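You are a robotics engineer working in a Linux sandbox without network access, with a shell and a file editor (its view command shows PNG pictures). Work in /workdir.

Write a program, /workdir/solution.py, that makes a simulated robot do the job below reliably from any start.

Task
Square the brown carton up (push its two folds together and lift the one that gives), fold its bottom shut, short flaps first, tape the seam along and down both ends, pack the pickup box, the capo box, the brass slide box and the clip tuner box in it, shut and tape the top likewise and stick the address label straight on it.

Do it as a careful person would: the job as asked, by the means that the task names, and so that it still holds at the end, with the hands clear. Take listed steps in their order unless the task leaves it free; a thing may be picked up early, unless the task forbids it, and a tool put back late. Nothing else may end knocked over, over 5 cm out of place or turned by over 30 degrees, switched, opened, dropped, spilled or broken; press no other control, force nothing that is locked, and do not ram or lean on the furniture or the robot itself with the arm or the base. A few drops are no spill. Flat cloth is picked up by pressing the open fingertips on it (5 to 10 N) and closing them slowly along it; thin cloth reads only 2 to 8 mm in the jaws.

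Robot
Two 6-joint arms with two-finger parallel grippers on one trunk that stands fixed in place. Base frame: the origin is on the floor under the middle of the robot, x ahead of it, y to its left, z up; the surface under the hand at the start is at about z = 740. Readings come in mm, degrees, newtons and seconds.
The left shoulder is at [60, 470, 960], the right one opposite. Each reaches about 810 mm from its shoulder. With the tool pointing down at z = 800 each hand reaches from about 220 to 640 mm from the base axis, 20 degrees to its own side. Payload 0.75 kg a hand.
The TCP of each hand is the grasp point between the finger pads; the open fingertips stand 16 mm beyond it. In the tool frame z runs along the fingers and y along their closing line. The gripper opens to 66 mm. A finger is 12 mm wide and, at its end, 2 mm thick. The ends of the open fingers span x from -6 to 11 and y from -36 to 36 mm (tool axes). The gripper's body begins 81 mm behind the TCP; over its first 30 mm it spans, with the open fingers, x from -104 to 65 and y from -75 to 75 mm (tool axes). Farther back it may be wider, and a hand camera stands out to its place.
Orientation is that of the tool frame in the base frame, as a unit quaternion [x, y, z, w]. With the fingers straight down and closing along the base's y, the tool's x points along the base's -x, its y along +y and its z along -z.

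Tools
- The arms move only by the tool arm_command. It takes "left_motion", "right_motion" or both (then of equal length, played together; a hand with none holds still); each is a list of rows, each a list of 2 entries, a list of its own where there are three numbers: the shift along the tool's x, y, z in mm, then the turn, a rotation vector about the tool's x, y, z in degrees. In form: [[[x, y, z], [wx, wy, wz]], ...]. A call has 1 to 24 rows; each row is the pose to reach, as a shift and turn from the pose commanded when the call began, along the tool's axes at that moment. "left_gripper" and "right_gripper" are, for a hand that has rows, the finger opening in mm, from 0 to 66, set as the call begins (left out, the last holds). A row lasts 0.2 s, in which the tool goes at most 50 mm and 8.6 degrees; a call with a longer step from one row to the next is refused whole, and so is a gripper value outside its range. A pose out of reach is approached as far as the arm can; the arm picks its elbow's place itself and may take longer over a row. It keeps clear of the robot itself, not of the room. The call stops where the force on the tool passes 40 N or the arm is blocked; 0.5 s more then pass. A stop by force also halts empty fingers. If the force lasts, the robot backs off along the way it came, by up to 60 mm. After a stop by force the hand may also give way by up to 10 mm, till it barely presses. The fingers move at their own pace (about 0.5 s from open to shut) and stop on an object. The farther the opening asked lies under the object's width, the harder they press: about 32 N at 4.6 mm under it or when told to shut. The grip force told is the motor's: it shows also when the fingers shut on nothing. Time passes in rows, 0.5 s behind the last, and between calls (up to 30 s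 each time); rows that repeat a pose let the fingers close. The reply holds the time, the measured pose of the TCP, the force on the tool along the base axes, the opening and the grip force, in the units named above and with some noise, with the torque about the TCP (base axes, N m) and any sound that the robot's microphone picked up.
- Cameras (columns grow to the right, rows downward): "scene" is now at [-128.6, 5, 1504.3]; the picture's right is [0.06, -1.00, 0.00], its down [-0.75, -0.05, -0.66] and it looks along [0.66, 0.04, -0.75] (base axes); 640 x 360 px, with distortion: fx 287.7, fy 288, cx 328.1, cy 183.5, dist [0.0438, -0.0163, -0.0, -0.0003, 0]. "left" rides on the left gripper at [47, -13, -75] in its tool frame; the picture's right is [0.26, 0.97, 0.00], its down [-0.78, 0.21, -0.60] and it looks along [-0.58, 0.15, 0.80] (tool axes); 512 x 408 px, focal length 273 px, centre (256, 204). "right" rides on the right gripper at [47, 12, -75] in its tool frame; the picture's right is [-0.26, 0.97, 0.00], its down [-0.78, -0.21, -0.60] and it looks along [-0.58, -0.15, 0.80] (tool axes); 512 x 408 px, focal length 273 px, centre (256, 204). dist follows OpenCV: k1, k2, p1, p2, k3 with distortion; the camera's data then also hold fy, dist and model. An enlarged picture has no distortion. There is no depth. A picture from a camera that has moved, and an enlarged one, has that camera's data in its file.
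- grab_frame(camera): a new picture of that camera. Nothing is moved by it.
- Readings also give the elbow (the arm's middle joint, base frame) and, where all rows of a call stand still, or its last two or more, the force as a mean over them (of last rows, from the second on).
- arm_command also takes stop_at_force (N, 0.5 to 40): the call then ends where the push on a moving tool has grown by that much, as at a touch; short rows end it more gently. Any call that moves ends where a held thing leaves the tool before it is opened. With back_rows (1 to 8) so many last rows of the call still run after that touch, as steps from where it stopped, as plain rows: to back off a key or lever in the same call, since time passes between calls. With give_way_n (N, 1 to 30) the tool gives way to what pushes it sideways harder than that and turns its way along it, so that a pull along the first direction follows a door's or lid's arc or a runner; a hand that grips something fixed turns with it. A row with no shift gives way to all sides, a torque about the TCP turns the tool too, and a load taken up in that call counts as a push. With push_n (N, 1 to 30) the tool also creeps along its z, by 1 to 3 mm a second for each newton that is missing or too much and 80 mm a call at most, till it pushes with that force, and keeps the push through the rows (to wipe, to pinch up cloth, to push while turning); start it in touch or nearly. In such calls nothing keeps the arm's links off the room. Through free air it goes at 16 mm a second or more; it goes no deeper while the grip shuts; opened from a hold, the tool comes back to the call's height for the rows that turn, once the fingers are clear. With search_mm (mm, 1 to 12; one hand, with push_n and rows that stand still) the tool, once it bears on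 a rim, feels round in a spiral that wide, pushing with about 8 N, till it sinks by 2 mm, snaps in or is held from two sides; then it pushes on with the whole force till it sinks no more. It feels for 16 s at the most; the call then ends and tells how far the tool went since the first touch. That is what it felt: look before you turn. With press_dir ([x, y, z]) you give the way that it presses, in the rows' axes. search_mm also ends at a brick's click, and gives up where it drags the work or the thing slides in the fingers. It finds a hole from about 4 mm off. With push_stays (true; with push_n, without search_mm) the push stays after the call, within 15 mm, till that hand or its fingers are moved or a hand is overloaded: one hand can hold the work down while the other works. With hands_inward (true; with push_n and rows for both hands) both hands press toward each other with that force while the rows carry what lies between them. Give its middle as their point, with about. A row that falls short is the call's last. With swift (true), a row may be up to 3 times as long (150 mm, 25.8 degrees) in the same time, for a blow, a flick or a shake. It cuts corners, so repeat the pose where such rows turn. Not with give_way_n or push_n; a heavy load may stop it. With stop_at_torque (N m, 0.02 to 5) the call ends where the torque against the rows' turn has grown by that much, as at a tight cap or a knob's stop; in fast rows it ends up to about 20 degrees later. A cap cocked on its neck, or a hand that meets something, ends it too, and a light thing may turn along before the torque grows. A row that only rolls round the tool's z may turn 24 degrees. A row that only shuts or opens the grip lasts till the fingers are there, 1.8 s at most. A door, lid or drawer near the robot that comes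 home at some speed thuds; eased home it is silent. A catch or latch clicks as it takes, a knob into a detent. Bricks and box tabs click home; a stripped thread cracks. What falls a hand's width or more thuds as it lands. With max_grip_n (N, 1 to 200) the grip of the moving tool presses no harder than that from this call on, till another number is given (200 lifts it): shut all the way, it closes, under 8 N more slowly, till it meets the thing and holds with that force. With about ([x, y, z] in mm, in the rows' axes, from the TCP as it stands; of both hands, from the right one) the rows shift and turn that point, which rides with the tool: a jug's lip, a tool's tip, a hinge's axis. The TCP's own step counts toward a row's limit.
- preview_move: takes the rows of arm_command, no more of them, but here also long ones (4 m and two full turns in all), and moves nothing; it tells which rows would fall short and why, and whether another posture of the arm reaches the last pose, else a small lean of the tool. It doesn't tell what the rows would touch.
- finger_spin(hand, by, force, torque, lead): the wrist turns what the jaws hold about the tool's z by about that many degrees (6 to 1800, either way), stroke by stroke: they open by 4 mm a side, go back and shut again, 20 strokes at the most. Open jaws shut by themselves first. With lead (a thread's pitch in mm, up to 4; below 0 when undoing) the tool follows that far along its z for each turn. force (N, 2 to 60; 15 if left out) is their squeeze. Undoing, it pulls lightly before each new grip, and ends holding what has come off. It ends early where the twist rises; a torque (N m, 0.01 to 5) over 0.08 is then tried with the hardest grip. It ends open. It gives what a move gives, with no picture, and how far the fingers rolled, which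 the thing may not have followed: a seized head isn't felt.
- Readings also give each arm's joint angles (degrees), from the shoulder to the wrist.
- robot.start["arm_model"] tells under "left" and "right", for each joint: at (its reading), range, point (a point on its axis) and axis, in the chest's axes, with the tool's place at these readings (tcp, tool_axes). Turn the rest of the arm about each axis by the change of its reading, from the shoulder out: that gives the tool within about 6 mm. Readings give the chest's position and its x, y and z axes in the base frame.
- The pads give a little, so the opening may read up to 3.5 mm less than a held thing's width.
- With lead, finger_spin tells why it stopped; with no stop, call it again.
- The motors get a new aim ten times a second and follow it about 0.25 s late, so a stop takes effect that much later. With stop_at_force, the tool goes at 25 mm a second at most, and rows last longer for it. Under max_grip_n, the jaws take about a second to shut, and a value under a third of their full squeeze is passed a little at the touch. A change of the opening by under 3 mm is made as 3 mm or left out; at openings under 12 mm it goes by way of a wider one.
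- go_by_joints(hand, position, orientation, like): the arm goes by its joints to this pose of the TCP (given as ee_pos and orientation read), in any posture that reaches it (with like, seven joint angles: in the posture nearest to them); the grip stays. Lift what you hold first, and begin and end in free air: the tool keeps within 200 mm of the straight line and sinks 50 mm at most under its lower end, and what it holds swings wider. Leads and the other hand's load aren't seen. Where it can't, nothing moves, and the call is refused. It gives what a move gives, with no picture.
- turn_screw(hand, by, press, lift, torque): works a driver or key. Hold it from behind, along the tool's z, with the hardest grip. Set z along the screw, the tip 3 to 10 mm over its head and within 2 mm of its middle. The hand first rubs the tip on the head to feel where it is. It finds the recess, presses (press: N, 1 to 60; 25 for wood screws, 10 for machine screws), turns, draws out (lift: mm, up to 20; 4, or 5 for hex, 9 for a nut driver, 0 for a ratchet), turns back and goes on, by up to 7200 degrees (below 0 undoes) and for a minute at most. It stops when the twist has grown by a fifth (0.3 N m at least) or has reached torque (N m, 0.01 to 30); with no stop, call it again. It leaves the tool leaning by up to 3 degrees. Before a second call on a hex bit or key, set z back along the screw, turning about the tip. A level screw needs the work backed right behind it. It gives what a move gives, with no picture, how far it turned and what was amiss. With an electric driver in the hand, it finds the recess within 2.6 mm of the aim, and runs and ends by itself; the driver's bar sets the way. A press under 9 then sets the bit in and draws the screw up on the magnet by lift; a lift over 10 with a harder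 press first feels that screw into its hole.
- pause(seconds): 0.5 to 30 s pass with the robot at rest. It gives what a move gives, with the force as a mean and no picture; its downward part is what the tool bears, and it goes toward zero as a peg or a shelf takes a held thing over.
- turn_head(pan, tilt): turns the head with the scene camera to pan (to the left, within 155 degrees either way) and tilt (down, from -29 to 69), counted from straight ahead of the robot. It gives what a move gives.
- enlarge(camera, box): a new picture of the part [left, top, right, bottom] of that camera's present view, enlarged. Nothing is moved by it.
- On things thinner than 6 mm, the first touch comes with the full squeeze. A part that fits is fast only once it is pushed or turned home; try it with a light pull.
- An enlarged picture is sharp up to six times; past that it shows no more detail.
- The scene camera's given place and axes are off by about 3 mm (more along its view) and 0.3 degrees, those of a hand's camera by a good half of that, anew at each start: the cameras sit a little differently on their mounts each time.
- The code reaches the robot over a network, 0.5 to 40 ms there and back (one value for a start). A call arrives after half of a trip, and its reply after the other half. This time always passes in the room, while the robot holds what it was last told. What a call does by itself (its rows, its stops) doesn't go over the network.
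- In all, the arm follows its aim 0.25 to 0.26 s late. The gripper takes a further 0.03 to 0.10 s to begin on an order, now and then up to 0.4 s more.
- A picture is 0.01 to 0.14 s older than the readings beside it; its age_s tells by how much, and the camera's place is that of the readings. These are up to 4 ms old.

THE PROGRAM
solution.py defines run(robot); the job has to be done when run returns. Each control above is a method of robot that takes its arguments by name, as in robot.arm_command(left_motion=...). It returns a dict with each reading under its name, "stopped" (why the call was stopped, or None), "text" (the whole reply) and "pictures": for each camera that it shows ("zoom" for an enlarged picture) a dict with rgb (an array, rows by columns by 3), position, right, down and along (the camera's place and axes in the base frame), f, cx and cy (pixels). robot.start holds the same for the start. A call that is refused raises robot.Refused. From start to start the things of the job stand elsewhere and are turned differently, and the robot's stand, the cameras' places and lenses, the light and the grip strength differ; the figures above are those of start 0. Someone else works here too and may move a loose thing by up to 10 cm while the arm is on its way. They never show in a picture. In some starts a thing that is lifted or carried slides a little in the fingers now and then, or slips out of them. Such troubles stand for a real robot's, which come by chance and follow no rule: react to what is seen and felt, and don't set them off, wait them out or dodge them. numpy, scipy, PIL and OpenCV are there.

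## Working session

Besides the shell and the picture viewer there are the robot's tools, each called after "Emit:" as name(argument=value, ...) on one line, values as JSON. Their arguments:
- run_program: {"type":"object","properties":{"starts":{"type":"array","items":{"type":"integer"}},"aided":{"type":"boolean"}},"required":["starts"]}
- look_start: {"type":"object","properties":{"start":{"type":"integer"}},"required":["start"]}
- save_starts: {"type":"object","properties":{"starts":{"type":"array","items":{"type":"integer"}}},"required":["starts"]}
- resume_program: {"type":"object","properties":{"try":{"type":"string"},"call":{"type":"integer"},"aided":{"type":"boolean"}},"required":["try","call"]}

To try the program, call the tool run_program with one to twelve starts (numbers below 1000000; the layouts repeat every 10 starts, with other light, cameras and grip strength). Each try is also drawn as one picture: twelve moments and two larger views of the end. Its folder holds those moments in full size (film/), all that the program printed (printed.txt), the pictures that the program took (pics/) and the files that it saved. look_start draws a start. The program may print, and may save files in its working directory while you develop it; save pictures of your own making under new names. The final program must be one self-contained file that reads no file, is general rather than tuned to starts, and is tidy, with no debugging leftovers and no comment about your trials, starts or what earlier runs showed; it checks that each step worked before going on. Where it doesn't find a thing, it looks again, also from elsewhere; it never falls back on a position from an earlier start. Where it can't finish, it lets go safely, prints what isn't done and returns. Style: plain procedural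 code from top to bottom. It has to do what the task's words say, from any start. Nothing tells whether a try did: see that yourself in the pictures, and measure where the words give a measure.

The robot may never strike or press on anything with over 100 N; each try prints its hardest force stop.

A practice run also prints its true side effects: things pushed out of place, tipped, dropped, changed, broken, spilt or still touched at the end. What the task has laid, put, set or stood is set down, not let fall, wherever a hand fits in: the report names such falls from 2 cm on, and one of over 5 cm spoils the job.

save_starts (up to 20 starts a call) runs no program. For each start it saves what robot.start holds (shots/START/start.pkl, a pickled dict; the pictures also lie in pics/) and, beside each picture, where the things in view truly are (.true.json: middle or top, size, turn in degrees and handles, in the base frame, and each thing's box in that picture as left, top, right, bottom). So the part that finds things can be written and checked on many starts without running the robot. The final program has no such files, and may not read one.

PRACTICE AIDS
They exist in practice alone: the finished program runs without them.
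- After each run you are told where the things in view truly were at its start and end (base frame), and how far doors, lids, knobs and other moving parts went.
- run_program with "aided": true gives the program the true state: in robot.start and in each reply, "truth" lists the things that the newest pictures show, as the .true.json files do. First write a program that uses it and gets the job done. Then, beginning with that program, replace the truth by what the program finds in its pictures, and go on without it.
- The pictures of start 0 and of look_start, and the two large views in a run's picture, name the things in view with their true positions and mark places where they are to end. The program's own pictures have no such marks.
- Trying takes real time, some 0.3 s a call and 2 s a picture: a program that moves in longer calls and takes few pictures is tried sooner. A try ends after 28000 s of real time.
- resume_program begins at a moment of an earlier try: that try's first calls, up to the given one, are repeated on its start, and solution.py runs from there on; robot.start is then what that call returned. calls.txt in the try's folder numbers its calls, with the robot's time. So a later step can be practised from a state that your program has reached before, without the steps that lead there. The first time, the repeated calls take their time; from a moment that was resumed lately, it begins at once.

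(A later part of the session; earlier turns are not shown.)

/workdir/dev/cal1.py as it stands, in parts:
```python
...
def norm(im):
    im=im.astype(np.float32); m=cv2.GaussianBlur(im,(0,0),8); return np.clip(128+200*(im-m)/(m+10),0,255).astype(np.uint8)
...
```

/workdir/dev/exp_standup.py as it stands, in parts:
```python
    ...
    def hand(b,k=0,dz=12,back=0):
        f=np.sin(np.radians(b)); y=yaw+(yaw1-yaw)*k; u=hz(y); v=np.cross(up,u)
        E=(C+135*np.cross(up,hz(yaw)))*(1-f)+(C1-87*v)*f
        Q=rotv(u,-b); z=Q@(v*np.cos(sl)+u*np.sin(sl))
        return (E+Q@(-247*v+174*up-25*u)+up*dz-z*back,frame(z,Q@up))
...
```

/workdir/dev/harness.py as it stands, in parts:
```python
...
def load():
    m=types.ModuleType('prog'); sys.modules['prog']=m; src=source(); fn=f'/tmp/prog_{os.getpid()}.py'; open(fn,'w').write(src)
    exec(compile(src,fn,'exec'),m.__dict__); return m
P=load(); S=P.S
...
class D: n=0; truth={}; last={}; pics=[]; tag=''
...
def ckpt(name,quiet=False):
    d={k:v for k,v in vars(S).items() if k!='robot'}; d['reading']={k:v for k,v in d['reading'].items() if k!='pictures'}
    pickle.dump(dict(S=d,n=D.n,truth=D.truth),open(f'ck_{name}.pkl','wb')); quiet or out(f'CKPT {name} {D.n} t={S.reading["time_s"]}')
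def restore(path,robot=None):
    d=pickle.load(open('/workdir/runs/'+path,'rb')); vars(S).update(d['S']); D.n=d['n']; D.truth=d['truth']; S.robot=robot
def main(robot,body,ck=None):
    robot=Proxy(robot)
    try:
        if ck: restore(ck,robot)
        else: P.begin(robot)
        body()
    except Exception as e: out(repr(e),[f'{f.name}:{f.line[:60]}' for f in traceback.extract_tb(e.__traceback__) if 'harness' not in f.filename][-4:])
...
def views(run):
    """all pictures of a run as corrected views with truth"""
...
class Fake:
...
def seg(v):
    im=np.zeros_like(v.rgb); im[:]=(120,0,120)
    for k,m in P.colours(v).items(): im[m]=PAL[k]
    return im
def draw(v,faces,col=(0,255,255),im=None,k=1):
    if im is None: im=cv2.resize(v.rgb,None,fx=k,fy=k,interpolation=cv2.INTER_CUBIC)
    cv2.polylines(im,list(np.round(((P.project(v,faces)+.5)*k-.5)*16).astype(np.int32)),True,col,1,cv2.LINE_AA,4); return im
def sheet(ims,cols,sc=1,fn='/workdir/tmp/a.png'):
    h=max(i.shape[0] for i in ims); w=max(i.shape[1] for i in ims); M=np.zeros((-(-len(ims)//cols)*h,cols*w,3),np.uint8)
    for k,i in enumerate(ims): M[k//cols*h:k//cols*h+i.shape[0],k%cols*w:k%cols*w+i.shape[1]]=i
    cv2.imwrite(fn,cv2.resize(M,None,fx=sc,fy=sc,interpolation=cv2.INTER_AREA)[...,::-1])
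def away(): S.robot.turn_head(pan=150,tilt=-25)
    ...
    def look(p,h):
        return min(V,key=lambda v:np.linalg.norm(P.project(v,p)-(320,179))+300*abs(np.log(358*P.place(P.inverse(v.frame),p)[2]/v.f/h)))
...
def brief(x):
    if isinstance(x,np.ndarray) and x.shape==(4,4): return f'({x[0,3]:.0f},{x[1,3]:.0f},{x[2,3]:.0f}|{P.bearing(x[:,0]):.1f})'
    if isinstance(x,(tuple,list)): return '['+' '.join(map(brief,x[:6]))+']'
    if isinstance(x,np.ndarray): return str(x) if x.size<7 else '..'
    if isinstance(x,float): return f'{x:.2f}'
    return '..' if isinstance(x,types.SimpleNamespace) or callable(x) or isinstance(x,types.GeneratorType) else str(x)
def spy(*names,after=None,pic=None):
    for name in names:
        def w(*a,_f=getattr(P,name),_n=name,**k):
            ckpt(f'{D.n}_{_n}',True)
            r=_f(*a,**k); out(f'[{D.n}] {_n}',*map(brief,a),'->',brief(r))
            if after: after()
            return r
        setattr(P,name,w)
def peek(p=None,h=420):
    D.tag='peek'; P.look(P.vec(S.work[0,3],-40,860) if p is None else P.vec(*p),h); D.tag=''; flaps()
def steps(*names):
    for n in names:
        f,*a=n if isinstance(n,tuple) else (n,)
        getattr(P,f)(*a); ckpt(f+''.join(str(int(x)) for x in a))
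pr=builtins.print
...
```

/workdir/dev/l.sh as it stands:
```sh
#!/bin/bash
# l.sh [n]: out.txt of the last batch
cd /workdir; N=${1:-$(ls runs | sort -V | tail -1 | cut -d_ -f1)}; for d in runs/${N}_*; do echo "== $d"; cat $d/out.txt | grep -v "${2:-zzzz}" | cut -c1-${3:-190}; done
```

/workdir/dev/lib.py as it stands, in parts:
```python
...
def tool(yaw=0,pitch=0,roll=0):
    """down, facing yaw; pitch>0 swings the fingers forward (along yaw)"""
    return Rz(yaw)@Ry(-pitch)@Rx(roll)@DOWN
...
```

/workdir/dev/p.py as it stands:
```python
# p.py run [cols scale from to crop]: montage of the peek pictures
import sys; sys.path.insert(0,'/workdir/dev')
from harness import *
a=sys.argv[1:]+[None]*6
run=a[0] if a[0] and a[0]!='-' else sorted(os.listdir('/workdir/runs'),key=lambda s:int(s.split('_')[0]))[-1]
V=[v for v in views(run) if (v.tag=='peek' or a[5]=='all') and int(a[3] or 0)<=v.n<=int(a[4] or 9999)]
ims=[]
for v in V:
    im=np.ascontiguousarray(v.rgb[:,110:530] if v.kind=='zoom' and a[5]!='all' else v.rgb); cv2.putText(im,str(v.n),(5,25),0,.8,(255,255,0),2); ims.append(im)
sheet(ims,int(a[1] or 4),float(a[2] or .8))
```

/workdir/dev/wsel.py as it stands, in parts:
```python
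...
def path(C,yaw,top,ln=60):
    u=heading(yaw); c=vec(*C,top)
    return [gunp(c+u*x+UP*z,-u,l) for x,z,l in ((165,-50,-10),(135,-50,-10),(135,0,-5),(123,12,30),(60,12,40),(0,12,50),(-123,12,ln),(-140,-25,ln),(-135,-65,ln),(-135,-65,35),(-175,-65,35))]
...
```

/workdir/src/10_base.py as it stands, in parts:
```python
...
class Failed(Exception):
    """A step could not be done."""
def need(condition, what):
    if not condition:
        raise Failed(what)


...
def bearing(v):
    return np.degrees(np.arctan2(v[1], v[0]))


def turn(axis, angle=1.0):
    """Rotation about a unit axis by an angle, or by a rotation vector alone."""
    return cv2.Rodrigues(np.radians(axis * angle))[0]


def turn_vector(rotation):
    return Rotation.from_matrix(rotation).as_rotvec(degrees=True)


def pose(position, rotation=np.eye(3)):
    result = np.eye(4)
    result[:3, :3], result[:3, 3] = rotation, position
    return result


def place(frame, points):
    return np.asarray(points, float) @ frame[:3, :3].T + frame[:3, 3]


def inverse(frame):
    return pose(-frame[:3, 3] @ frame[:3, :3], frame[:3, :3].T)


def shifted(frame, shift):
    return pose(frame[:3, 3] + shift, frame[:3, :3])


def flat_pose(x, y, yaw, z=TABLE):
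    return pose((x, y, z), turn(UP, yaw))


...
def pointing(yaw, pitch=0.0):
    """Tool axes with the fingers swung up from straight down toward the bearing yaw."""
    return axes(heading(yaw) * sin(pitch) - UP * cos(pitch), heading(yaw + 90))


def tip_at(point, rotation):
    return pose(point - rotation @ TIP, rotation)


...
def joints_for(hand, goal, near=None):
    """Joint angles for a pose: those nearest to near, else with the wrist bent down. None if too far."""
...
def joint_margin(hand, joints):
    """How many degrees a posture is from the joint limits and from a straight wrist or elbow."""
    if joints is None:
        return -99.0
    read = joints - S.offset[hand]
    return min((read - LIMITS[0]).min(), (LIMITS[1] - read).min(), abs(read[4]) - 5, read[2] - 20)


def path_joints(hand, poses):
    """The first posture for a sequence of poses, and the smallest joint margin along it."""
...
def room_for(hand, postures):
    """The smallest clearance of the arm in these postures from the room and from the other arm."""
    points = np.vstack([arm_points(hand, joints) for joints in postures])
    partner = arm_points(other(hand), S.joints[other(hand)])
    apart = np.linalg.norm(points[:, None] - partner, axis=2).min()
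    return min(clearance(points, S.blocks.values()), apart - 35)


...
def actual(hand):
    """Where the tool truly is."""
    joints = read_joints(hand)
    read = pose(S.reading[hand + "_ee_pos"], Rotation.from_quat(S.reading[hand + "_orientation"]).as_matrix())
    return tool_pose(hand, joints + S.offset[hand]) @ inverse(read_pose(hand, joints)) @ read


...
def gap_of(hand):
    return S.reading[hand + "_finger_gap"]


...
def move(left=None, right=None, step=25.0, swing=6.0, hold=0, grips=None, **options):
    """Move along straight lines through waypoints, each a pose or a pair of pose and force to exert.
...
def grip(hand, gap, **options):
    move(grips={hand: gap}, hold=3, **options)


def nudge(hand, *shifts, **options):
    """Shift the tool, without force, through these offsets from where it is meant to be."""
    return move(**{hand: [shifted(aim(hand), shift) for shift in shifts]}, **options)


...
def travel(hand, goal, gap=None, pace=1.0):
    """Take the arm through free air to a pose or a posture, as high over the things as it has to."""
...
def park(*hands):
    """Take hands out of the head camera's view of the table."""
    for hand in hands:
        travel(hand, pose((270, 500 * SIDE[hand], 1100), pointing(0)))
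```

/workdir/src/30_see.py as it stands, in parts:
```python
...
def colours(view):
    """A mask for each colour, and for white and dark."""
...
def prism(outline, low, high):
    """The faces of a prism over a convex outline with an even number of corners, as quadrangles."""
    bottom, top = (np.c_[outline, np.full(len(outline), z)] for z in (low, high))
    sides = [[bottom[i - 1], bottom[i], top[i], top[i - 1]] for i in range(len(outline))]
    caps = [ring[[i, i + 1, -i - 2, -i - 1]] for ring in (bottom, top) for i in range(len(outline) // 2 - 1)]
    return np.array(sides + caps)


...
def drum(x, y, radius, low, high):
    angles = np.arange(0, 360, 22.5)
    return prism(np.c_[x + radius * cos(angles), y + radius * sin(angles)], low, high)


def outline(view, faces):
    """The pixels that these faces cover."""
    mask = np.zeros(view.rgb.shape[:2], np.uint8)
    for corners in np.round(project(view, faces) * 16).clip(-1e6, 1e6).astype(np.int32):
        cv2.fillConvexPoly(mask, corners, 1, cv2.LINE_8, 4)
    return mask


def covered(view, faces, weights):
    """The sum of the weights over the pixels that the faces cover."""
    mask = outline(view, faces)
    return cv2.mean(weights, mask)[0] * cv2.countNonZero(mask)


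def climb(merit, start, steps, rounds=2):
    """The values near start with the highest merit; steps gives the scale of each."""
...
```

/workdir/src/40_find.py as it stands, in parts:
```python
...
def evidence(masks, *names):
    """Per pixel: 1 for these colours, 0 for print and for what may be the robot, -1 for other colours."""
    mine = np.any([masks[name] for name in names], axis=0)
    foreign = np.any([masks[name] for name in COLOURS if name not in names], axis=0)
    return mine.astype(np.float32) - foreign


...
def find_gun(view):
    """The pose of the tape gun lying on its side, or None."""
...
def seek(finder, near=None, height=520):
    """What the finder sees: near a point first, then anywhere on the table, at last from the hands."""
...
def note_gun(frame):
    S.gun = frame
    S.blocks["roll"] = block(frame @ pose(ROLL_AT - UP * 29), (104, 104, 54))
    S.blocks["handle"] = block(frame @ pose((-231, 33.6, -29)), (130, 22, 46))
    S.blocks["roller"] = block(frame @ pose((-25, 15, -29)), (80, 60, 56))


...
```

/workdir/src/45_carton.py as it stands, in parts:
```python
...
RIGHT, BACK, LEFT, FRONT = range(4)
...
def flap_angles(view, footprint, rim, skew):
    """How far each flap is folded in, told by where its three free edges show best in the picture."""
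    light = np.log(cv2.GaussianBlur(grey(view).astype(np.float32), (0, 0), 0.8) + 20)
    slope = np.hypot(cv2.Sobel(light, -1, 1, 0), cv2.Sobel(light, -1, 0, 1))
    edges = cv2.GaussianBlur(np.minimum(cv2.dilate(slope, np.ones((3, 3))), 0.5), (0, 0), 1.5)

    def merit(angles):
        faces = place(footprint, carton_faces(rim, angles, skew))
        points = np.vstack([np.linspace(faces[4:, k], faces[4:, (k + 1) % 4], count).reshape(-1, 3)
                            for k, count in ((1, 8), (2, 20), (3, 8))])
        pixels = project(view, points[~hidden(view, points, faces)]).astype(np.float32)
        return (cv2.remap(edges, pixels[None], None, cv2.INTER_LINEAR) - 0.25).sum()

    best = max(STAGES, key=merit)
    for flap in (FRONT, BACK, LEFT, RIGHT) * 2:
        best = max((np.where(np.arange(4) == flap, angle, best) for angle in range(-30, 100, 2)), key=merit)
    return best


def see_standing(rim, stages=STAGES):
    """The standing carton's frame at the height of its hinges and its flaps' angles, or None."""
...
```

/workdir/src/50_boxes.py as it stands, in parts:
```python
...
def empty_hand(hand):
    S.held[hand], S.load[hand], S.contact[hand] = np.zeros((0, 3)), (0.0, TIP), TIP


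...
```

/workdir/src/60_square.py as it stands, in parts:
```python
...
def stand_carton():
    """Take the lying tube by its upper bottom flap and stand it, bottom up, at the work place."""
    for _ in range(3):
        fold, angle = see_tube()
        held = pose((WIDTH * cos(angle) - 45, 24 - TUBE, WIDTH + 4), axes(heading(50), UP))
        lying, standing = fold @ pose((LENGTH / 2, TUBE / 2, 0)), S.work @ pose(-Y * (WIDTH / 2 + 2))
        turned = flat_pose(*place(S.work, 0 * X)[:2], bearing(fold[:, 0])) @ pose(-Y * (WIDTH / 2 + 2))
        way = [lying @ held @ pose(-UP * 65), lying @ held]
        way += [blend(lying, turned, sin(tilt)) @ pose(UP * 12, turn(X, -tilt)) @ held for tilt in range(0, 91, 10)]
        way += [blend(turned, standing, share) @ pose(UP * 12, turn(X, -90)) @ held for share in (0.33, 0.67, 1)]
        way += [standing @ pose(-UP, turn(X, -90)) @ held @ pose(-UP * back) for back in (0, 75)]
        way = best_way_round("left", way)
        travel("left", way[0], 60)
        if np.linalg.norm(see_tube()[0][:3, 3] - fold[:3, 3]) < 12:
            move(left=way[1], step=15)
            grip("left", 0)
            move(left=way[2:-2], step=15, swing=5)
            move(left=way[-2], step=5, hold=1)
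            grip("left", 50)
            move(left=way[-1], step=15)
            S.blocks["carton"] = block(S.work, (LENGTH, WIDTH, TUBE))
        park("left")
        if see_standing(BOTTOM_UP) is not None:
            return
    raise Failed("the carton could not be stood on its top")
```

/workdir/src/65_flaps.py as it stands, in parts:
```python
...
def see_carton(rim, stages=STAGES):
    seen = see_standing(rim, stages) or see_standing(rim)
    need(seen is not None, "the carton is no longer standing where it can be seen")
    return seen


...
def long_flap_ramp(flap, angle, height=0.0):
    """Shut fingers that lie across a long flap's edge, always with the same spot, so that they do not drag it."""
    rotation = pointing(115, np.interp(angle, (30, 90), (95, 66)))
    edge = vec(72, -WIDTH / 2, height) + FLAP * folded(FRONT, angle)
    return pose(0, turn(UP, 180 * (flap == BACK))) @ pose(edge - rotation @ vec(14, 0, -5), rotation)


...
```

```bash
cd /workdir; cat > src/70_tape.py <<'E'


# ---------------------------------------------------------------- taping

GUN_GRIP = pose((-188, 33.6, 0), pointing(180, -42))
GUN_PARTS = ("roll", "handle", "roller")
ROLLER = 12.0
END = LENGTH / 2 + 3
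TAPE_DOWN = 55.0


def gun_way(gun, held):
    """Tool poses from above down to the lying gun, turned a little if the wrist needs that."""
    ways = [[shifted(pose((gun @ held)[:3, 3], turn(UP, yaw) @ (gun @ held)[:3, :3]), UP * z) for z in (70, 35, 0)]
            for yaw in sorted(range(-14, 15, 2), key=abs)]
    return max(ways, key=lambda way: min(path_joints("right", way)[1], 2.5))


def hold_gun(held):
    """Note how the gun sits in the right hand."""
    S.gun_grip = held
    S.held["right"] = place(inverse(held), np.vstack([ROLL[:16, 0], ROLL[:16, 3], HANDLE[:4, 0], [0 * X]]))
    S.load["right"], S.contact["right"] = (5.5, place(inverse(held), (-120, 48, 0))), inverse(held)[:3, 3]


def take_gun():
    for _ in range(4):
        gun = seek(find_gun, S.gun[:3, 3])
        need(gun is not None, "the tape gun was not found")
        note_gun(gun)
        way = gun_way(gun, GUN_GRIP)
        travel("right", way[0], 66)
        again = find_gun(look(place(gun, ROLL_AT), 520))
        if again is not None and np.linalg.norm(place(again, ROLL_AT) - place(gun, ROLL_AT)) < 8:
            stopped = move(right=way[1:], step=8, hold=1)
            grip("right", 66 if stopped else 0)
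            if 15 < gap_of("right") < 26:
                for part in GUN_PARTS:
                    del S.blocks[part]
                S.gun, S.gun_place = None, gun
                hold_gun(GUN_GRIP)
                move(right=way[1::-1], step=8)
                S.busy.add("right")
                return
            grip("right", 66)
            move(right=way[1::-1])
        park("right")
    raise Failed("the tape gun could not be gripped")


def put_gun_back():
    way = gun_way(S.gun_place, S.gun_grip)
    travel("right", way[0], pace=0.6)
    move(right=[way[1], shifted(way[2], UP * 8)], step=10)
    S.load["right"] = (0.0, TIP)
    move(right=way[2], step=3, hold=1)
    grip("right", 66)
    empty_hand("right")
    move(right=way[1::-1])
    note_gun(S.gun_place)
    S.busy.discard("right")
    park("right")


def roller_at(top, along, height, lean, force=np.zeros(3)):
    """A waypoint with the gun's roller over the seam's line and its handle leaning toward the near end."""
    nose = X * sin(lean) - UP * cos(lean)
    return at(top, pose((along, 0, height), np.column_stack([nose, np.cross(-Y, nose), -Y])) @ S.gun_grip, force)


def round_edge(top, end, angle, lean, force):
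    """The roller on the far (1) or near (-1) edge, at an angle from straight above it."""
    out = X * end * sin(angle) + UP * cos(angle)
    along, _, height = X * end * END + UP * 1.5 + out * ROLLER
    return roller_at(top, along, height, lean, -out * force)


def anchor_carton(top):
    """Press on the carton with the left hand, beside the tape and behind the gun."""
    spot = tip_at(vec(35, 55, 2), pointing(-52, 45))
    travel("left", top @ shifted(spot, UP * 45), 0)
    move(left=[top @ shifted(spot, UP * 8), at(top, spot, -UP * 13)], step=8, hold=1)


def run_tape(top):
    """Roll the tape up the far end, along the seam and down the near end, and cut it there."""
    wall = END + ROLLER
    move(right=[roller_at(top, wall + out, height, -10) for out, height in ((25, -TAPE_DOWN), (4, -TAPE_DOWN))], step=12)
    move(right=roller_at(top, wall, -TAPE_DOWN, -10, -X * 8), step=4, hold=2)
    move(right=[round_edge(top, 1, angle, 30 - angle * 4 / 9, 12 - angle / 22) for angle in range(90, -1, -15)]
         + [roller_at(top, 80, ROLLER + 1.5, 30, -UP * 12)], step=6, swing=4, hold=1)
    nudge("left", UP * 30 - top[:3, 0] * 30, place(top, (-120, 130, 70)) - top[:3, 3])
    move(right=[roller_at(top, along, ROLLER + 1.5, lean, -UP * 12) for along, lean in ((20, 45), (-45, 55))],
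         step=8, swing=3, hold=1)
    anchor_carton(top)
    move(right=[round_edge(top, -1, angle, 58, 12 - angle / 10) for angle in range(0, 91, 15)], step=6)
    move(right=[roller_at(top, -wall, height, 60, X * force) for height, force in ((-20, 3), (-20, 8), (-TAPE_DOWN, 8))],
         step=4, hold=1)
    S.heard = ""
    for lean in (45, 35, 27, 20):
        if "snap" not in S.heard:
            move(right=roller_at(top, -wall, -TAPE_DOWN, lean, X * 5), swing=3, hold=1)
    move(right=[roller_at(top, -wall - 50, height, 40) for height in (-TAPE_DOWN, 70)], step=15)
    nudge("left", UP * 70)
    S.busy.discard("left")


def tape_seam(rim):
    take_gun()
    top = see_carton(rim, [SHUT])[0]
    travel("right", roller_at(top, END + 45, 50, 0)[0], pace=0.6)
    run_tape(top)
    put_gun_back()
    park("left")
E
cat > tmp/t3.py <<'E'
import sys; sys.path.insert(0,'/workdir/dev')
from harness import *
from prog import *
for n in range(100,110):
    restore(f'063_start{n}/ck_cal.pkl')
    tr=[t for t in __import__('json').load(open(glob.glob(f'/workdir/shots/{n%10}/pics/*scene.true.json')[0])) if 'gun' in t['name']] if 0 else None
    V=[v for v in views(f'063_start{n}') if v.kind=='zoom'][-4:]
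    S.gun=None; g=next(x for x in map(find_gun,V) if x is not None)
    w=gun_way(g,GUN_GRIP); q,m=path_joints('right',w)
    pr(n,brief(g),q,round(m,1),joints_for('right',g@GUN_GRIP))
restore('075_start100/ck_165_fold_long_flaps.pkl'); hold_gun(GUN_GRIP); del S.blocks['carton']
for z in (927,840):
 for x,y,yaw in ((410,-70,-38),(440,-70,-38),(440,-50,-38),(440,-100,-38),(390,-50,-38),(390,-90,-38),(410,-70,-30),(410,-70,-46),(440,-70,-30),(440,-70,-46)):
    top=flat_pose(x,y,yaw,z); res=[]
    for a in ((168,50,0),(160,-55,-10),(135,0,-10),(123,14,30),(80,14,30),(20,14,45),(-45,14,55),(-123,14,58),(-135,-55,60),(-135,-55,20),(-185,-55,40),(-185,70,40)):
        q=joints_for('right',roller_at(top,*a)[0]); res.append(f'{joint_margin("right",q):.0f}/{min(99,room_for("right",[q])) if q is not None else 0:.0f}')
    pr(z,x,y,yaw,*res)
E
python3 tmp/t3.py
```

```text
100 (664,-487,769|4.2) [ -2.6  12.  135.1 147.   10.8  26.1] 6.8 [ -1.6  26.2 134.8 170.2  23.5   4.7]
101 (530,-458,769|-7.5) [  28.9   -1.2  156.7 -115.2   26.1  -33.7] 21.0 [  28.9   21.4  156.2 -142.1   40.3   -2.2]
102 (666,-561,769|-4.7) [  -4.    12.9  134.  -161.1    9.5  -15.1] 3.4 [ -5.8  26.9 133.7 177.9  22.8   1.2]
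103 (610,-385,769|9.3) [  16.5    6.6  144.6 -160.5   14.   -13.4] 4.9 [  16.6   23.5  144.1 -170.6   30.    -2.5]
104 (651,-401,769|20.9) [ -2.6  12.4 135.8 115.3  17.3  45.9] 13.8 [ -2.6  26.8 135.3 142.8  26.3  16.4]
105 (666,-390,769|8.2) [  13.6   12.5  133.5 -157.     9.2  -18.6] 3.5 [  13.6   26.4  133.2 -170.5   22.3   -4.7]
106 (669,-403,769|1.7) [  17.1   14.1  131.7 -124.2   12.3  -43.3] 6.9 [  17.2   27.7  131.3 -152.5   22.4  -13.9]
107 (562,-384,769|10.6) [  19.2    0.9  153.6 -160.5   17.4  -12.2] 5.5 [  19.3   21.6  153.1 -170.4   37.    -1.1]
108 (514,-377,769|10.7) [  26.1   -5.3  162.4 -150.3   20.7  -16.2] 15.1 [  26.3   21.4  161.7 -165.6   45.1    1.7]
109 (673,-375,769|25.4) [ -1.6  15.4 129.5 101.8  18.2  56.9] 12.6 [ -1.6  28.5 129.1 131.6  24.1  25.1]
927 410 -70 -38 35/99 46/99 46/99 35/99 38/99 51/99 48/99 36/99 29/99 45/99 37/93 14/99
927 440 -70 -38 21/99 39/75 34/99 34/99 37/99 48/99 47/99 36/99 29/99 43/99 38/99 15/99
927 440 -50 -38 16/99 38/76 32/99 36/99 39/99 50/99 43/99 31/99 25/99 45/99 33/99 -99/0
927 440 -100 -38 26/99 41/74 38/99 32/99 34/99 46/99 53/99 42/99 36/99 40/99 44/99 32/99
927 390 -50 -38 39/99 48/99 50/99 37/99 41/99 55/99 44/99 30/99 24/96 48/99 32/75 -99/0
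927 390 -90 -38 44/99 50/99 54/99 34/99 37/99 52/99 52/99 40/99 33/96 45/99 41/75 26/99
927 410 -70 -30 17/99 35/85 30/99 31/99 32/99 42/99 56/99 47/99 40/99 37/99 48/80 41/99
927 410 -70 -46 47/99 43/99 48/99 41/99 45/99 53/99 38/99 11/99 14/99 49/99 19/99 -99/0
927 440 -70 -30 -99/0 19/60 12/99 31/99 32/99 38/99 52/99 47/99 40/99 35/99 49/99 42/99
927 440 -70 -46 37/99 46/94 49/99 40/99 44/99 51/99 37/99 11/99 14/99 48/99 19/99 -99/0
840 410 -70 -38 45/99 41/45 44/99 22/99 26/99 45/99 42/99 31/95 22/27 35/45 33/39 38/99
840 440 -70 -38 45/97 37/31 42/77 21/99 24/99 42/99 42/99 31/99 22/27 33/45 33/45 38/99
840 440 -50 -38 43/98 35/32 41/77 23/99 26/99 43/99 38/99 27/99 18/27 35/45 29/45 30/99
840 440 -100 -38 48/96 38/30 44/75 18/99 21/99 40/99 47/99 37/99 27/27 31/45 38/45 45/99
840 390 -50 -38 43/99 38/45 41/99 25/99 29/99 49/99 39/99 26/87 17/21 39/45 28/26 29/99
840 390 -90 -38 44/99 40/45 43/99 21/99 26/99 46/99 46/99 35/87 25/21 36/45 36/26 42/99
840 410 -70 -30 43/99 34/42 40/89 16/99 18/99 36/99 50/99 41/89 31/25 27/45 42/28 50/99
840 410 -70 -46 38/99 32/45 36/99 30/99 35/99 48/99 34/99 18/99 8/27 44/45 21/45 6/99
840 440 -70 -30 30/83 27/16 33/63 16/99 18/99 33/99 49/99 41/99 32/27 24/45 42/45 50/99
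840 440 -70 -46 41/99 35/45 39/94 28/99 33/99 47/99 33/99 18/99 9/27 42/45 21/45 5/99
```

```bash
cd /workdir; python3 - <<'E'
p='src/70_tape.py'; s=open(p).read()
a=s.index('    ways = [[shifted(pose('); b=s.index('def hold_gun')
s=s[:a]+'''    tool = gun @ held
    ways = [[pose(tool[:3, 3] + UP * z, turn(UP, yaw) @ tool[:3, :3] @ turn(Y, z / 6)) for z in (70, 35, 0)]
            for yaw in sorted(range(-14, 15), key=abs)]
    return max(ways, key=lambda way: min(path_joints("right", way)[1], 4))


'''+s[b:]
s=s.replace('''    move(right=[roller_at(top, -wall - 50, height, 40) for height in (-TAPE_DOWN, 70)], step=15)
''','''    clear = roller_at(top, -wall - 35, -TAPE_DOWN, 35)[0]
    move(right=[clear, shifted(clear, top[:3, :3] @ vec(0, -150, 90))], step=15)
''')
open(p,'w').write(s)
p='src/60_square.py'; s=open(p).read()
s=s.replace("if see_standing(BOTTOM_UP) is not None:","if see_standing(BOTTOM_UP, [OPEN]) is not None:")
open(p,'w').write(s)
E
cat > solution.py <<'E'
import sys; sys.path.insert(0,'/workdir/dev')
from harness import *
from prog import *
def body():
    spy('see_standing',after=flaps); spy('hold_shut','take_gun',after=peek)
    try:
        steps(('shut_flaps',187))
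        P.take_gun(); top=see_carton(187,[SHUT])[0]
        travel("right", roller_at(top, END + 45, 50, 0)[0], pace=0.6); ckpt('hover')
        peek(place(top,(150,0,130)),380); out(D.last.get('red tape gun'),brief(actual('right')@inverse(S.gun_grip)),place(actual('right')@inverse(S.gun_grip),(-141.5,50.5,0)))
    finally: away()
def run(robot): main(robot,body,'075_start100/ck_165_fold_long_flaps.pkl')
E
```

```text
(no output)
```

Emit:
resume_program(try="075_start100", call=165, aided=true)

```text
start 100: the program ran to its end; ended at 648 s after 100 calls; force stops 0; side effects: parcel back bottom is still touched; parcel front bottom is still touched; parcel gun is still touched; picture: runs/083_start100/film.png
truly, at the start (base frame, mm): brown carton middle [452.0, 88.0, 742.0], turned -81.0 degrees; pickup box middle [623.0, 274.0, 758.0], turned -42.0 degrees; brown carton inside top [408.0, 81.0, 828.0], turned -81.0 degrees; capo box middle [549.0, -303.0, 753.0], turned 36.0 degrees; brass slide box middle [365.0, 306.0, 757.0], turned -17.0 degrees; clip tuner box middle [388.0, -270.0, 755.0], turned 7.0 degrees; address label middle [459.0, 448.0, 815.0], turned -105.0 degrees; brown carton back bottom flap middle [385.0, -94.0, 752.0], turned to 0.0 degrees (shut 90.0, open 0.0); label feeder middle [484.0, 441.0, 777.0], turned -105.0 degrees; brown carton back wall middle [477.0, -80.0, 752.0], turned to 178.0 degrees (shut 90.0, open 0.0); brown carton front bottom flap middle [359.0, 74.0, 742.0], turned to 0.0 degrees (shut 90.0, open 0.0); brown carton left bottom flap middle [358.0, 109.0, 749.0], turned to 0.0 degrees (shut 90.0, open 0.0); brown carton left wall middle [447.0, 123.0, 749.0], turned to 2.0 degrees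 (shut 90.0, open 0.0); brown carton back top flap middle [570.0, -66.0, 752.0], turned to 0.0 degrees (shut 90.0, open 0.0); brown carton left top flap middle [536.0, 136.0, 749.0], turned to 0.0 degrees (shut 90.0, open 0.0); brown carton front top flap middle [545.0, 102.0, 742.0], turned to 0.0 degrees (shut 90.0, open 0.0)
truly, at the end (base frame, mm): brown carton middle [303.0, -156.0, 876.0], turned -40.0 degrees; pickup box middle [623.0, 274.0, 758.0], turned -42.0 degrees; brown carton inside top [358.0, -89.0, 921.0], turned -40.0 degrees; capo box middle [549.0, -303.0, 753.0], turned 36.0 degrees; brass slide box middle [355.0, 382.0, 757.0], turned -180.0 degrees; address label middle [459.0, 448.0, 815.0], turned -105.0 degrees; red tape gun middle [529.0, -222.0, 1120.0], turned 48.0 degrees; brown carton front bottom flap middle [330.0, -123.0, 927.0], turned to 90.2 degrees (shut 90.0, open 0.0); brown carton back bottom flap middle [386.0, -56.0, 927.0], turned to 90.3 degrees (shut 90.0, open 0.0); brown carton back wall middle [414.0, -23.0, 876.0], turned to 90.3 degrees (shut 90.0, open 0.0); brown carton right bottom flap middle [419.0, -140.0, 923.0], turned to 90.0 degrees (shut 90.0, open 0.0); brown carton right wall middle [452.0, -167.0, 877.0], turned to 89.7 degrees (shut 90.0, open 0.0); carton leaflet middle [753.0, -104.0, 873.0], turned -92.0 degrees
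truly, parts that move: brown carton back bottom flap turns from 90 (shut) to 0 (open) degrees: 0 at the start, -1.4 to 90.3 on the way, 90.3 at the end; brown carton back wall turns from 90 (shut) to 0 (open) degrees: 178 at the start, 88.9 to 178 on the way, 90.3 at the end; brown carton front bottom flap turns from 90 (shut) to 0 (open) degrees: 0 at the start, 0 to 90.3 on the way, 90.2 at the end; brown carton left bottom flap turns from 90 (shut) to 0 (open) degrees: 0 at the start, 0 to 98.4 on the way, 90 at the end; brown carton left wall turns from 90 (shut) to 0 (open) degrees: 2 at the start, 2 to 90.8 on the way, 89.7 at the end; brown carton back top flap turns from 90 (shut) to 0 (open) degrees: 0 at the start, -5.4 to 8.8 on the way, 0.7 at the end; brown carton left top flap turns from 90 (shut) to 0 (open) degrees: 0 at the start, 0 to 0 on the way, -0 at the end; brown carton front top flap turns from 90 (shut) to 0 (open) degrees: 0 at the start, -2.3 to 6.3 on the way, 0.8 at the end
```

```bash
cd /workdir; dev/l.sh; python3 dev/p.py - 3 1
```

```text
== runs/083_start100
[168] see_standing 187 [[0. 0. 0. 0.] [60.  0. 60.  0.] [87.  0. 87. 45.] [87. 45. 87. 45.] [90. 90. 90. 90.]] -> [(432,-65,927|-38.9) [64.  0. 62.  0.]]
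   T  | [373.0, -129.0, 876.0] -39.0 90
[181] see_standing 187 [[0. 0. 0. 0.] [60.  0. 60.  0.] [87.  0. 87. 45.] [87. 45. 87. 45.] [90. 90. 90. 90.]] -> [(422,-59,927|-36.8) [86. -2. 86. 40.]]
   T fbf=38 | [369.0, -125.0, 876.0] -37.0 90
[190] see_standing 187 [[0. 0. 0. 0.] [60.  0. 60.  0.] [87.  0. 87. 45.] [87. 45. 87. 45.] [90. 90. 90. 90.]] -> [(422,-63,927|-39.7) [86. 40. 84. 30.]]
   T fbf=30 | [368.0, -130.0, 876.0] -40.0 90
[203] see_standing 187 [[0. 0. 0. 0.] [60.  0. 60.  0.] [87.  0. 87. 45.] [87. 45. 87. 45.] [90. 90. 90. 90.]] -> [(427,-62,927|-38.9) [24. 48. 84. 46.]]
   T fbf=42 | [374.0, -129.0, 876.0] -39.0 90
[211] see_standing 187 [[0. 0. 0. 0.] [60.  0. 60.  0.] [87.  0. 87. 45.] [87. 45. 87. 45.] [90. 90. 90. 90.]] -> [(407,-61,927|-39.2) [16. 52. 86. 42.]]
   T fbf=42 | [354.0, -129.0, 876.0] -39.0 90
[219] see_standing 187 [[0. 0. 0. 0.] [60.  0. 60.  0.] [87.  0. 87. 45.] [87. 45. 87. 45.] [90. 90. 90. 90.]] -> [(389,-63,927|-37.9) [26. 52. 86. 42.]]
   T fbf=42 | [338.0, -133.0, 876.0] -37.0 90
[227] see_standing 187 [[0. 0. 0. 0.] [60.  0. 60.  0.] [87.  0. 87. 45.] [87. 45. 87. 45.] [90. 90. 90. 90.]] -> [(373,-68,927|-35.7) [ 86.  52. -28.  42.]]
   T fbf=42 | [325.0, -141.0, 876.0] -34.0 90
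[235] see_standing 187 [[0. 0. 0. 0.] [60.  0. 60.  0.] [87.  0. 87. 45.] [87. 45. 87. 45.] [90. 90. 90. 90.]] -> [(358,-76,927|-41.9) [  6.  52. -30.  42.]]
   T fbf=42 rbf=87 | [326.0, -160.0, 876.0] -33.0 90
[243] see_standing 187 [[0. 0. 0. 0.] [60.  0. 60.  0.] [87.  0. 87. 45.] [87. 45. 87. 45.] [90. 90. 90. 90.]] -> [(357,-91,927|-40.1) [86. 42. 86. 44.]]
   T fbf=44 rbf=87 rw=90 | [302.0, -157.0, 876.0] -40.0 90
[250] hold_shut (357,-91,927|-40.1) -> None
   T lbf=90 fbf=90 lw=90 bbf=90 rbf=90 | [303.0, -156.0, 876.0] -40.0 90
CKPT shut_flaps187 251 t=615.1
[258] take_gun -> None
   T lbf=90 fbf=90 lw=90 bbf=90 rbf=90 | [303.0, -156.0, 876.0] -40.0 90
[260] see_standing 187 [[90. 90. 90. 90.]] -> [(356,-91,927|-38.9) [90. 90. 90. 90.]]
   T lbf=90 fbf=90 lw=90 bbf=90 rbf=90 | [303.0, -156.0, 876.0] -40.0 90
CKPT hover 263 t=645.2
   T lbf=90 fbf=90 lw=90 bbf=90 rbf=90 | [303.0, -156.0, 876.0] -40.0 90
{'name': 'red tape gun', 'centre': [529.0, -222.0, 1119.0], 'size': [307.0, 125.0, 58.0], 'yaw': 49.0, 'tilt': 102, 'foot_top_z': [962.0, 1276.0], 'handles': [[503.0, -226.0, 1210.0]]} (489,
```

View /workdir/tmp/a.png

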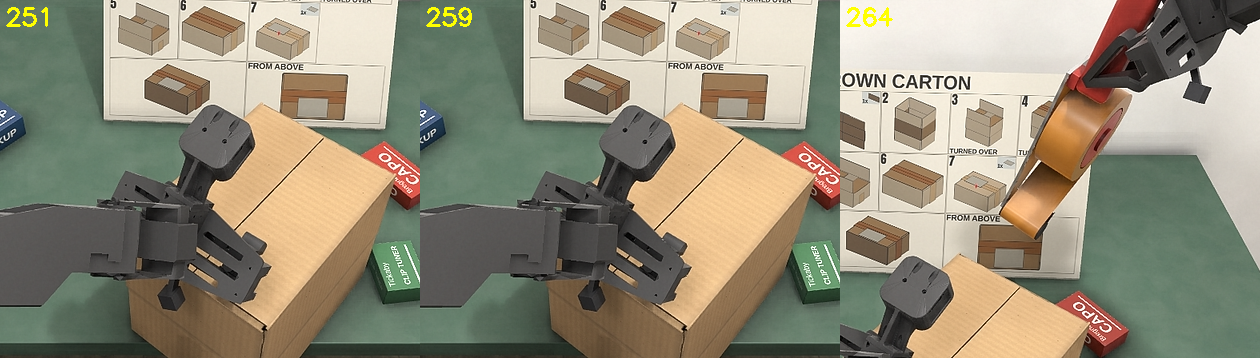

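```bash
cd /workdir; python3 - <<'E'
p='src/45_carton.py'; s=open(p).read()
s=s.replace('''        best = max((np.where(np.arange(4) == flap, angle, best) for angle in range(-30, 100, 2)), key=merit)
''','''        lowest = 78 if flap in (LEFT, RIGHT) and max(best[FRONT], best[BACK]) > 24 else -30
        best = max((np.where(np.arange(4) == flap, angle, best) for angle in range(lowest, 100, 2)), key=merit)
''')
open(p,'w').write(s)
p='src/65_flaps.py'; s=open(p).read()
s=s.replace("(95, 66)","(95, 45)").replace("< 32","< 27")
open(p,'w').write(s)
p='dev/harness.py'; s=open(p).read()
s=s.replace("    if isinstance(x,(tuple,list)): return","    if isinstance(x,(tuple,list)) and len(x) and any(x[-1] is y for y in P.STAGES): return '..'\n    if isinstance(x,(tuple,list)): return")
open(p,'w').write(s)
p='src/70_tape.py'; s=open(p).read()
s=s.replace('''def put_gun_back''','''def gun_in_hand(view, tool):
    """How the gun sits in the fingers, in which it may have tipped and slid; None if it is not seen there."""
    masks = colours(view)
    parts = [(np.vstack([ROLL, NOSE]), evidence(masks, "orange", "red") + masks["brown"] - masks["white"]),
             (HANDLE, evidence(masks, "red") - masks["white"])]

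    def held(values):
        return GUN_GRIP @ pose(values[:3], turn(values[3:]))

    def merit(values):
        fit = sum(covered(view, place(tool @ inverse(held(values)), faces), weights) for faces, weights in parts)
        return fit - np.sum((values / (2, 0.3, 2, 0.3, 4, 0.3)) ** 2)

    guesses = [vec(x, 0, z, 0, tip, 0) for tip in range(-24, 25, 6) for x in (-10, 0, 10) for z in (-10, 0, 10)]
    values = climb(merit, max(guesses, key=merit), vec(4, 1, 4, 1, 3, 1), 3)[0]
    roll = outline(view, place(tool @ inverse(held(values)), ROLL))
    return held(values) if cv2.mean(parts[0][1], roll)[0] > 0.7 else None


def put_gun_back''')
s=s.replace("ROLLER = 12.0\n","ROLLER = 12.0\nNOSE = np.vstack([drum(0, 0, ROLLER, -24, 24), prism(vec([0, -12], [0, 12], [-70, 30], [-90, 8]), -24, 24)])\n")
open(p,'w').write(s)
E
tail -1 runs/083_start100/out.txt | cut -c150-; cat > tmp/t1.py <<'E'
import sys; sys.path.insert(0,'/workdir/dev')
from harness import *
from prog import *
restore('083_start100/ck_hover.pkl')
v=[v for v in views('083_start100') if v.n==264][0]
T=actual('right'); h=gun_in_hand(v,T); d=inverse(GUN_GRIP)@h; G=T@inverse(h)
pr(d[:3,3],turn_vector(d[:3,:3]),place(G,(-141.5,50.5,0)),np.degrees(np.arccos(G[2,2])),bearing(G[:,2]))
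im=draw(v,place(G,np.vstack([ROLL[[0,2,4,6,8,10,12,14]],NOSE[[0,4,8,12,-6,-5,-4,-3]],HANDLE])),k=3)
sheet([im[:800,700:1400],cv2.resize(seg(v),None,fx=3,fy=3)[:800,700:1400]],2,.9)
E
python3 tmp/t1.py
```

```text
andles': [[503.0, -226.0, 1210.0]]} (489,-196,980|16.1) [ 526.8 -228.1 1121.5]Traceback (most recent call last):
  File "/workdir/tmp/t1.py", line 6, in <module>
    T=actual('right'); h=gun_in_hand(v,T); d=inverse(GUN_GRIP)@h; G=T@inverse(h)
                                             ~~~~~~~~~~~~~~~~~^~
ValueError: matmul: Input operand 1 does not have enough dimensions (has 0, gufunc core with signature (n?,k),(k,m?)->(n?,m?) requires 1)
```

View /workdir/tmp/a.png

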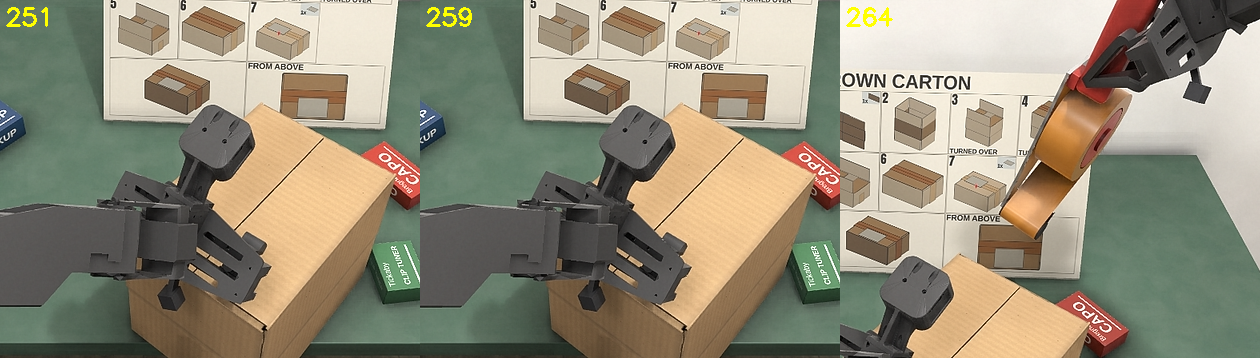

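```bash
cd /workdir; sed -i 's/parts\[0\]\[1\], roll)\[0\] > 0.7/parts[0][1], roll)[0] > 0.3/' src/70_tape.py; python3 tmp/t1.py
```

```text
[-6.2 -0.2  1.2] [ 0.1 12.1  0.3] [ 530.3 -223.6 1117.8] 102.52092997422268 -128.32955988180544
```

View /workdir/tmp/a.png

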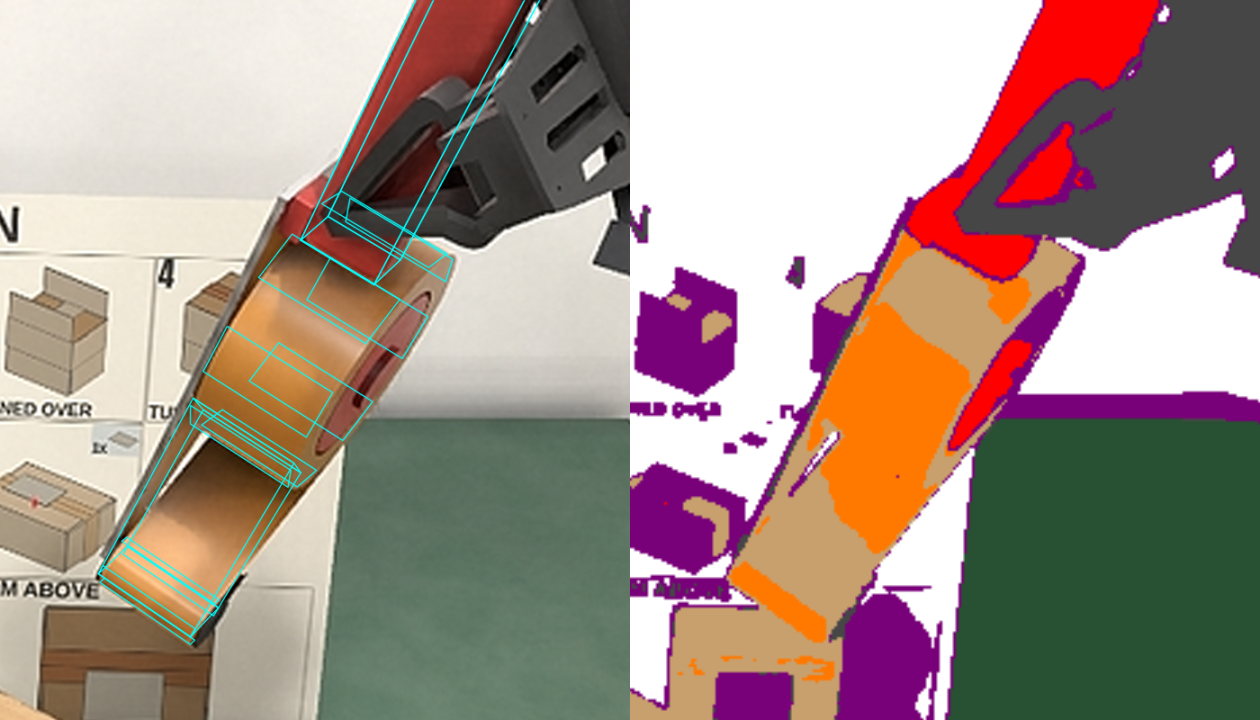

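```bash
cd /workdir; python3 - <<'E'
p='src/70_tape.py'; s=open(p).read()
s=s.replace("vec([0, -12], [0, 12], [-70, 30], [-90, 8])","vec([-11, -6], [-9, -5], [-57, 85], [-59, 84])")
s=s.replace('+ masks["brown"] - masks["white"])','+ 1.3 * masks["brown"] - masks["white"])').replace("roll)[0] > 0.3","roll)[0] > 0.35")
a=s.index('def tape_seam')
s=s[:a]+'''def tape_seam(rim):
    take_gun()
    top = see_carton(rim, [SHUT])[0]
    travel("right", roller_at(top, END + 55, 50, -5)[0], pace=0.6)
    held = gun_in_hand(look(place(top, (END + 40, 0, 170)), 400), actual("right"))
    need(held is not None, "the tape gun was lost")
    hold_gun(held)
    move(right=roller_at(top, END + 45, 40, -10))
    run_tape(see_carton(rim, [SHUT])[0])
    put_gun_back()
    park("left")
'''
s=s.replace("way = gun_way(S.gun_place, S.gun_grip)","way = gun_way(S.gun_place, pose(S.gun_grip[:3, 3] * (1, 1, 0), GUN_GRIP[:3, :3]))")
s=s.replace('''    move(right=[way[1], shifted(way[2], UP * 8)], step=10)''','''    move(right=[way[1], shifted(way[2], UP * 12)], step=6)''')
open(p,'w').write(s)
E
cat > solution.py <<'E'
import sys; sys.path.insert(0,'/workdir/dev')
from harness import *
from prog import *
def gun():
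    if S.gun is None and hasattr(S,'top'):
        G=inverse(S.top)@actual('right')@inverse(S.gun_grip); out('      roller',G[:3,3],'axle',G[:3,2]*57)
def body():
    spy('see_standing',after=flaps); spy('hold_shut','take_gun','gun_in_hand','put_gun_back')
    rt=P.run_tape
    def w(top):
        ckpt('tape'); S.top=top; mv=P.move
        def m(*a,**k):
            r=mv(*a,**k); gun(); peek((430,-70,950),400); return r
        P.move=m; rt(top); P.move=mv
    P.run_tape=w
    try: steps(('shut_flaps',187),('tape_seam',187)); peek(h=330)
    finally: away()
def run(robot): main(robot,body,'075_start100/ck_165_fold_long_flaps.pkl')
E
```

```text
(no output)
```

Emit:
resume_program(try="075_start100", call=165, aided=true)

```text
start 100: the program ran to its end; ended at 499 s after 46 calls; force stops 0; side effects: parcel back bottom is still touched; parcel front bottom is still touched; parcel gun is still touched; picture: runs/084_start100/film.png
truly, at the start (base frame, mm): brown carton middle [452.0, 88.0, 742.0], turned -81.0 degrees; pickup box middle [623.0, 274.0, 758.0], turned -42.0 degrees; brown carton inside top [408.0, 81.0, 828.0], turned -81.0 degrees; capo box middle [549.0, -303.0, 753.0], turned 36.0 degrees; brass slide box middle [365.0, 306.0, 757.0], turned -17.0 degrees; clip tuner box middle [388.0, -270.0, 755.0], turned 7.0 degrees; address label middle [459.0, 448.0, 815.0], turned -105.0 degrees; brown carton back bottom flap middle [385.0, -94.0, 752.0], turned to 0.0 degrees (shut 90.0, open 0.0); label feeder middle [484.0, 441.0, 777.0], turned -105.0 degrees; brown carton back wall middle [477.0, -80.0, 752.0], turned to 178.0 degrees (shut 90.0, open 0.0); brown carton front bottom flap middle [359.0, 74.0, 742.0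], turned to 0.0 degrees (shut 90.0, open 0.0); brown carton left bottom flap middle [358.0, 109.0, 749.0], turned to 0.0 degrees (shut 90.0, open 0.0); brown carton left wall middle [447.0, 123.0, 749.0], turned to 2.0 degrees (shut 90.0, open 0.0); brown carton back top flap middle [570.0, -66.0, 752.0], turned to 0.0 degrees (shut 90.0, open 0.0); brown carton left top flap middle [536.0, 136.0, 749.0], turned to 0.0 degrees (shut 90.0, open 0.0); brown carton front top flap middle [545.0, 102.0, 742.0], turned to 0.0 degrees (shut 90.0, open 0.0)
truly, at the end (base frame, mm): brown carton middle [368.0, -128.0, 876.0], turned -40.0 degrees; pickup box middle [623.0, 274.0, 758.0], turned -42.0 degrees; brass slide box middle [355.0, 382.0, 757.0], turned -180.0 degrees; address label middle [459.0, 448.0, 815.0], turned -105.0 degrees; red tape gun middle [612.0, -209.0, 1113.0], turned 71.0 degrees; brown carton front bottom flap middle [396.0, -95.0, 927.0], turned to 90.3 degrees (shut 90.0, open 0.0); brown carton back bottom flap middle [453.0, -28.0, 927.0], turned to 90.3 degrees (shut 90.0, open 0.0); brown carton right bottom flap middle [485.0, -112.0, 923.0], turned to 90.0 degrees (shut 90.0, open 0.0); brown carton right wall middle [518.0, -139.0, 876.0], turned to 89.7 degrees (shut 90.0, open 0.0); carton leaflet middle [753.0, -104.0, 873.0], turned -92.0 degrees
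truly, parts that move: brown carton back bottom flap turns from 90 (shut) to 0 (open) degrees: 0 at the start, -1.4 to 90.3 on the way, 90.3 at the end; brown carton back wall turns from 90 (shut) to 0 (open) degrees: 178 at the start, 90 to 178 on the way, 90.3 at the end; brown carton front bottom flap turns from 90 (shut) to 0 (open) degrees: 0 at the start, 0 to 90.3 on the way, 90.3 at the end; brown carton left bottom flap turns from 90 (shut) to 0 (open) degrees: 0 at the start, 0 to 97.7 on the way, 90 at the end; brown carton left wall turns from 90 (shut) to 0 (open) degrees: 2 at the start, 2 to 90 on the way, 89.7 at the end; brown carton back top flap turns from 90 (shut) to 0 (open) degrees: 0 at the start, -2.8 to 4.1 on the way, 2.1 at the end; brown carton left top flap turns from 90 (shut) to 0 (open) degrees: 0 at the start, 0 to 0 on the way, -0 at the end; brown carton front top flap turns from 90 (shut) to 0 (open) degrees: 0 at the start, -2.5 to 4.1 on the way, 0 at the end
```

```bash
cd /workdir; dev/l.sh; python3 dev/p.py - 5 .7
```

```text
== runs/084_start100
[168] see_standing 187 .. -> [(432,-65,927|-38.9) [64.  0. 62.  0.]]
   T  | [373.0, -129.0, 876.0] -39.0 90
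[182] see_standing 187 .. -> [(424,-62,927|-37.7) [88.  0. 88. 44.]]
   T fbf=44 | [367.0, -128.0, 876.0] -38.0 90
[192] see_standing 187 .. -> [(423,-63,927|-40.3) [86. 44. 84. 40.]]
   T fbf=39 | [368.0, -128.0, 876.0] -40.0 90
[198] hold_shut (423,-63,927|-40.3) -> None
CKPT shut_flaps187 198 t=465.0
[205] take_gun -> None
[206] see_standing 187 .. -> ..
   T lbf=90 fbf=90 lw=90 bbf=90 rbf=90 | [368.0, -128.0, 876.0] -40.0 90
[210] gun_in_hand .. (599,-207,1163|-134.2) -> (-193,33,-5|1.2)
Failed('the right hand cannot reach far enough') ["body:try: steps(('shut_flaps',187),('tape_seam',187)); peek(h=330", 'tape_seam:move(right=roller_at(top, END + 45, 40, -10))', 'move:need(jTraceback (most recent call last):
  File "/workdir/dev/p.py", line 10, in <module>
    sheet(ims,int(a[1] or 4),float(a[2] or .8))
    ~~~~~^^^^^^^^^^^^^^^^^^^^^^^^^^^^^^^^^^^^^^
  File "/workdir/dev/harness.py", line 95, in sheet
    h=max(i.shape[0] for i in ims); w=max(i.shape[1] for i in ims); M=np.zeros((-(-len(ims)//cols)*h,cols*w,3),np.uint8)
ValueError: max() iterable argument is empty
```

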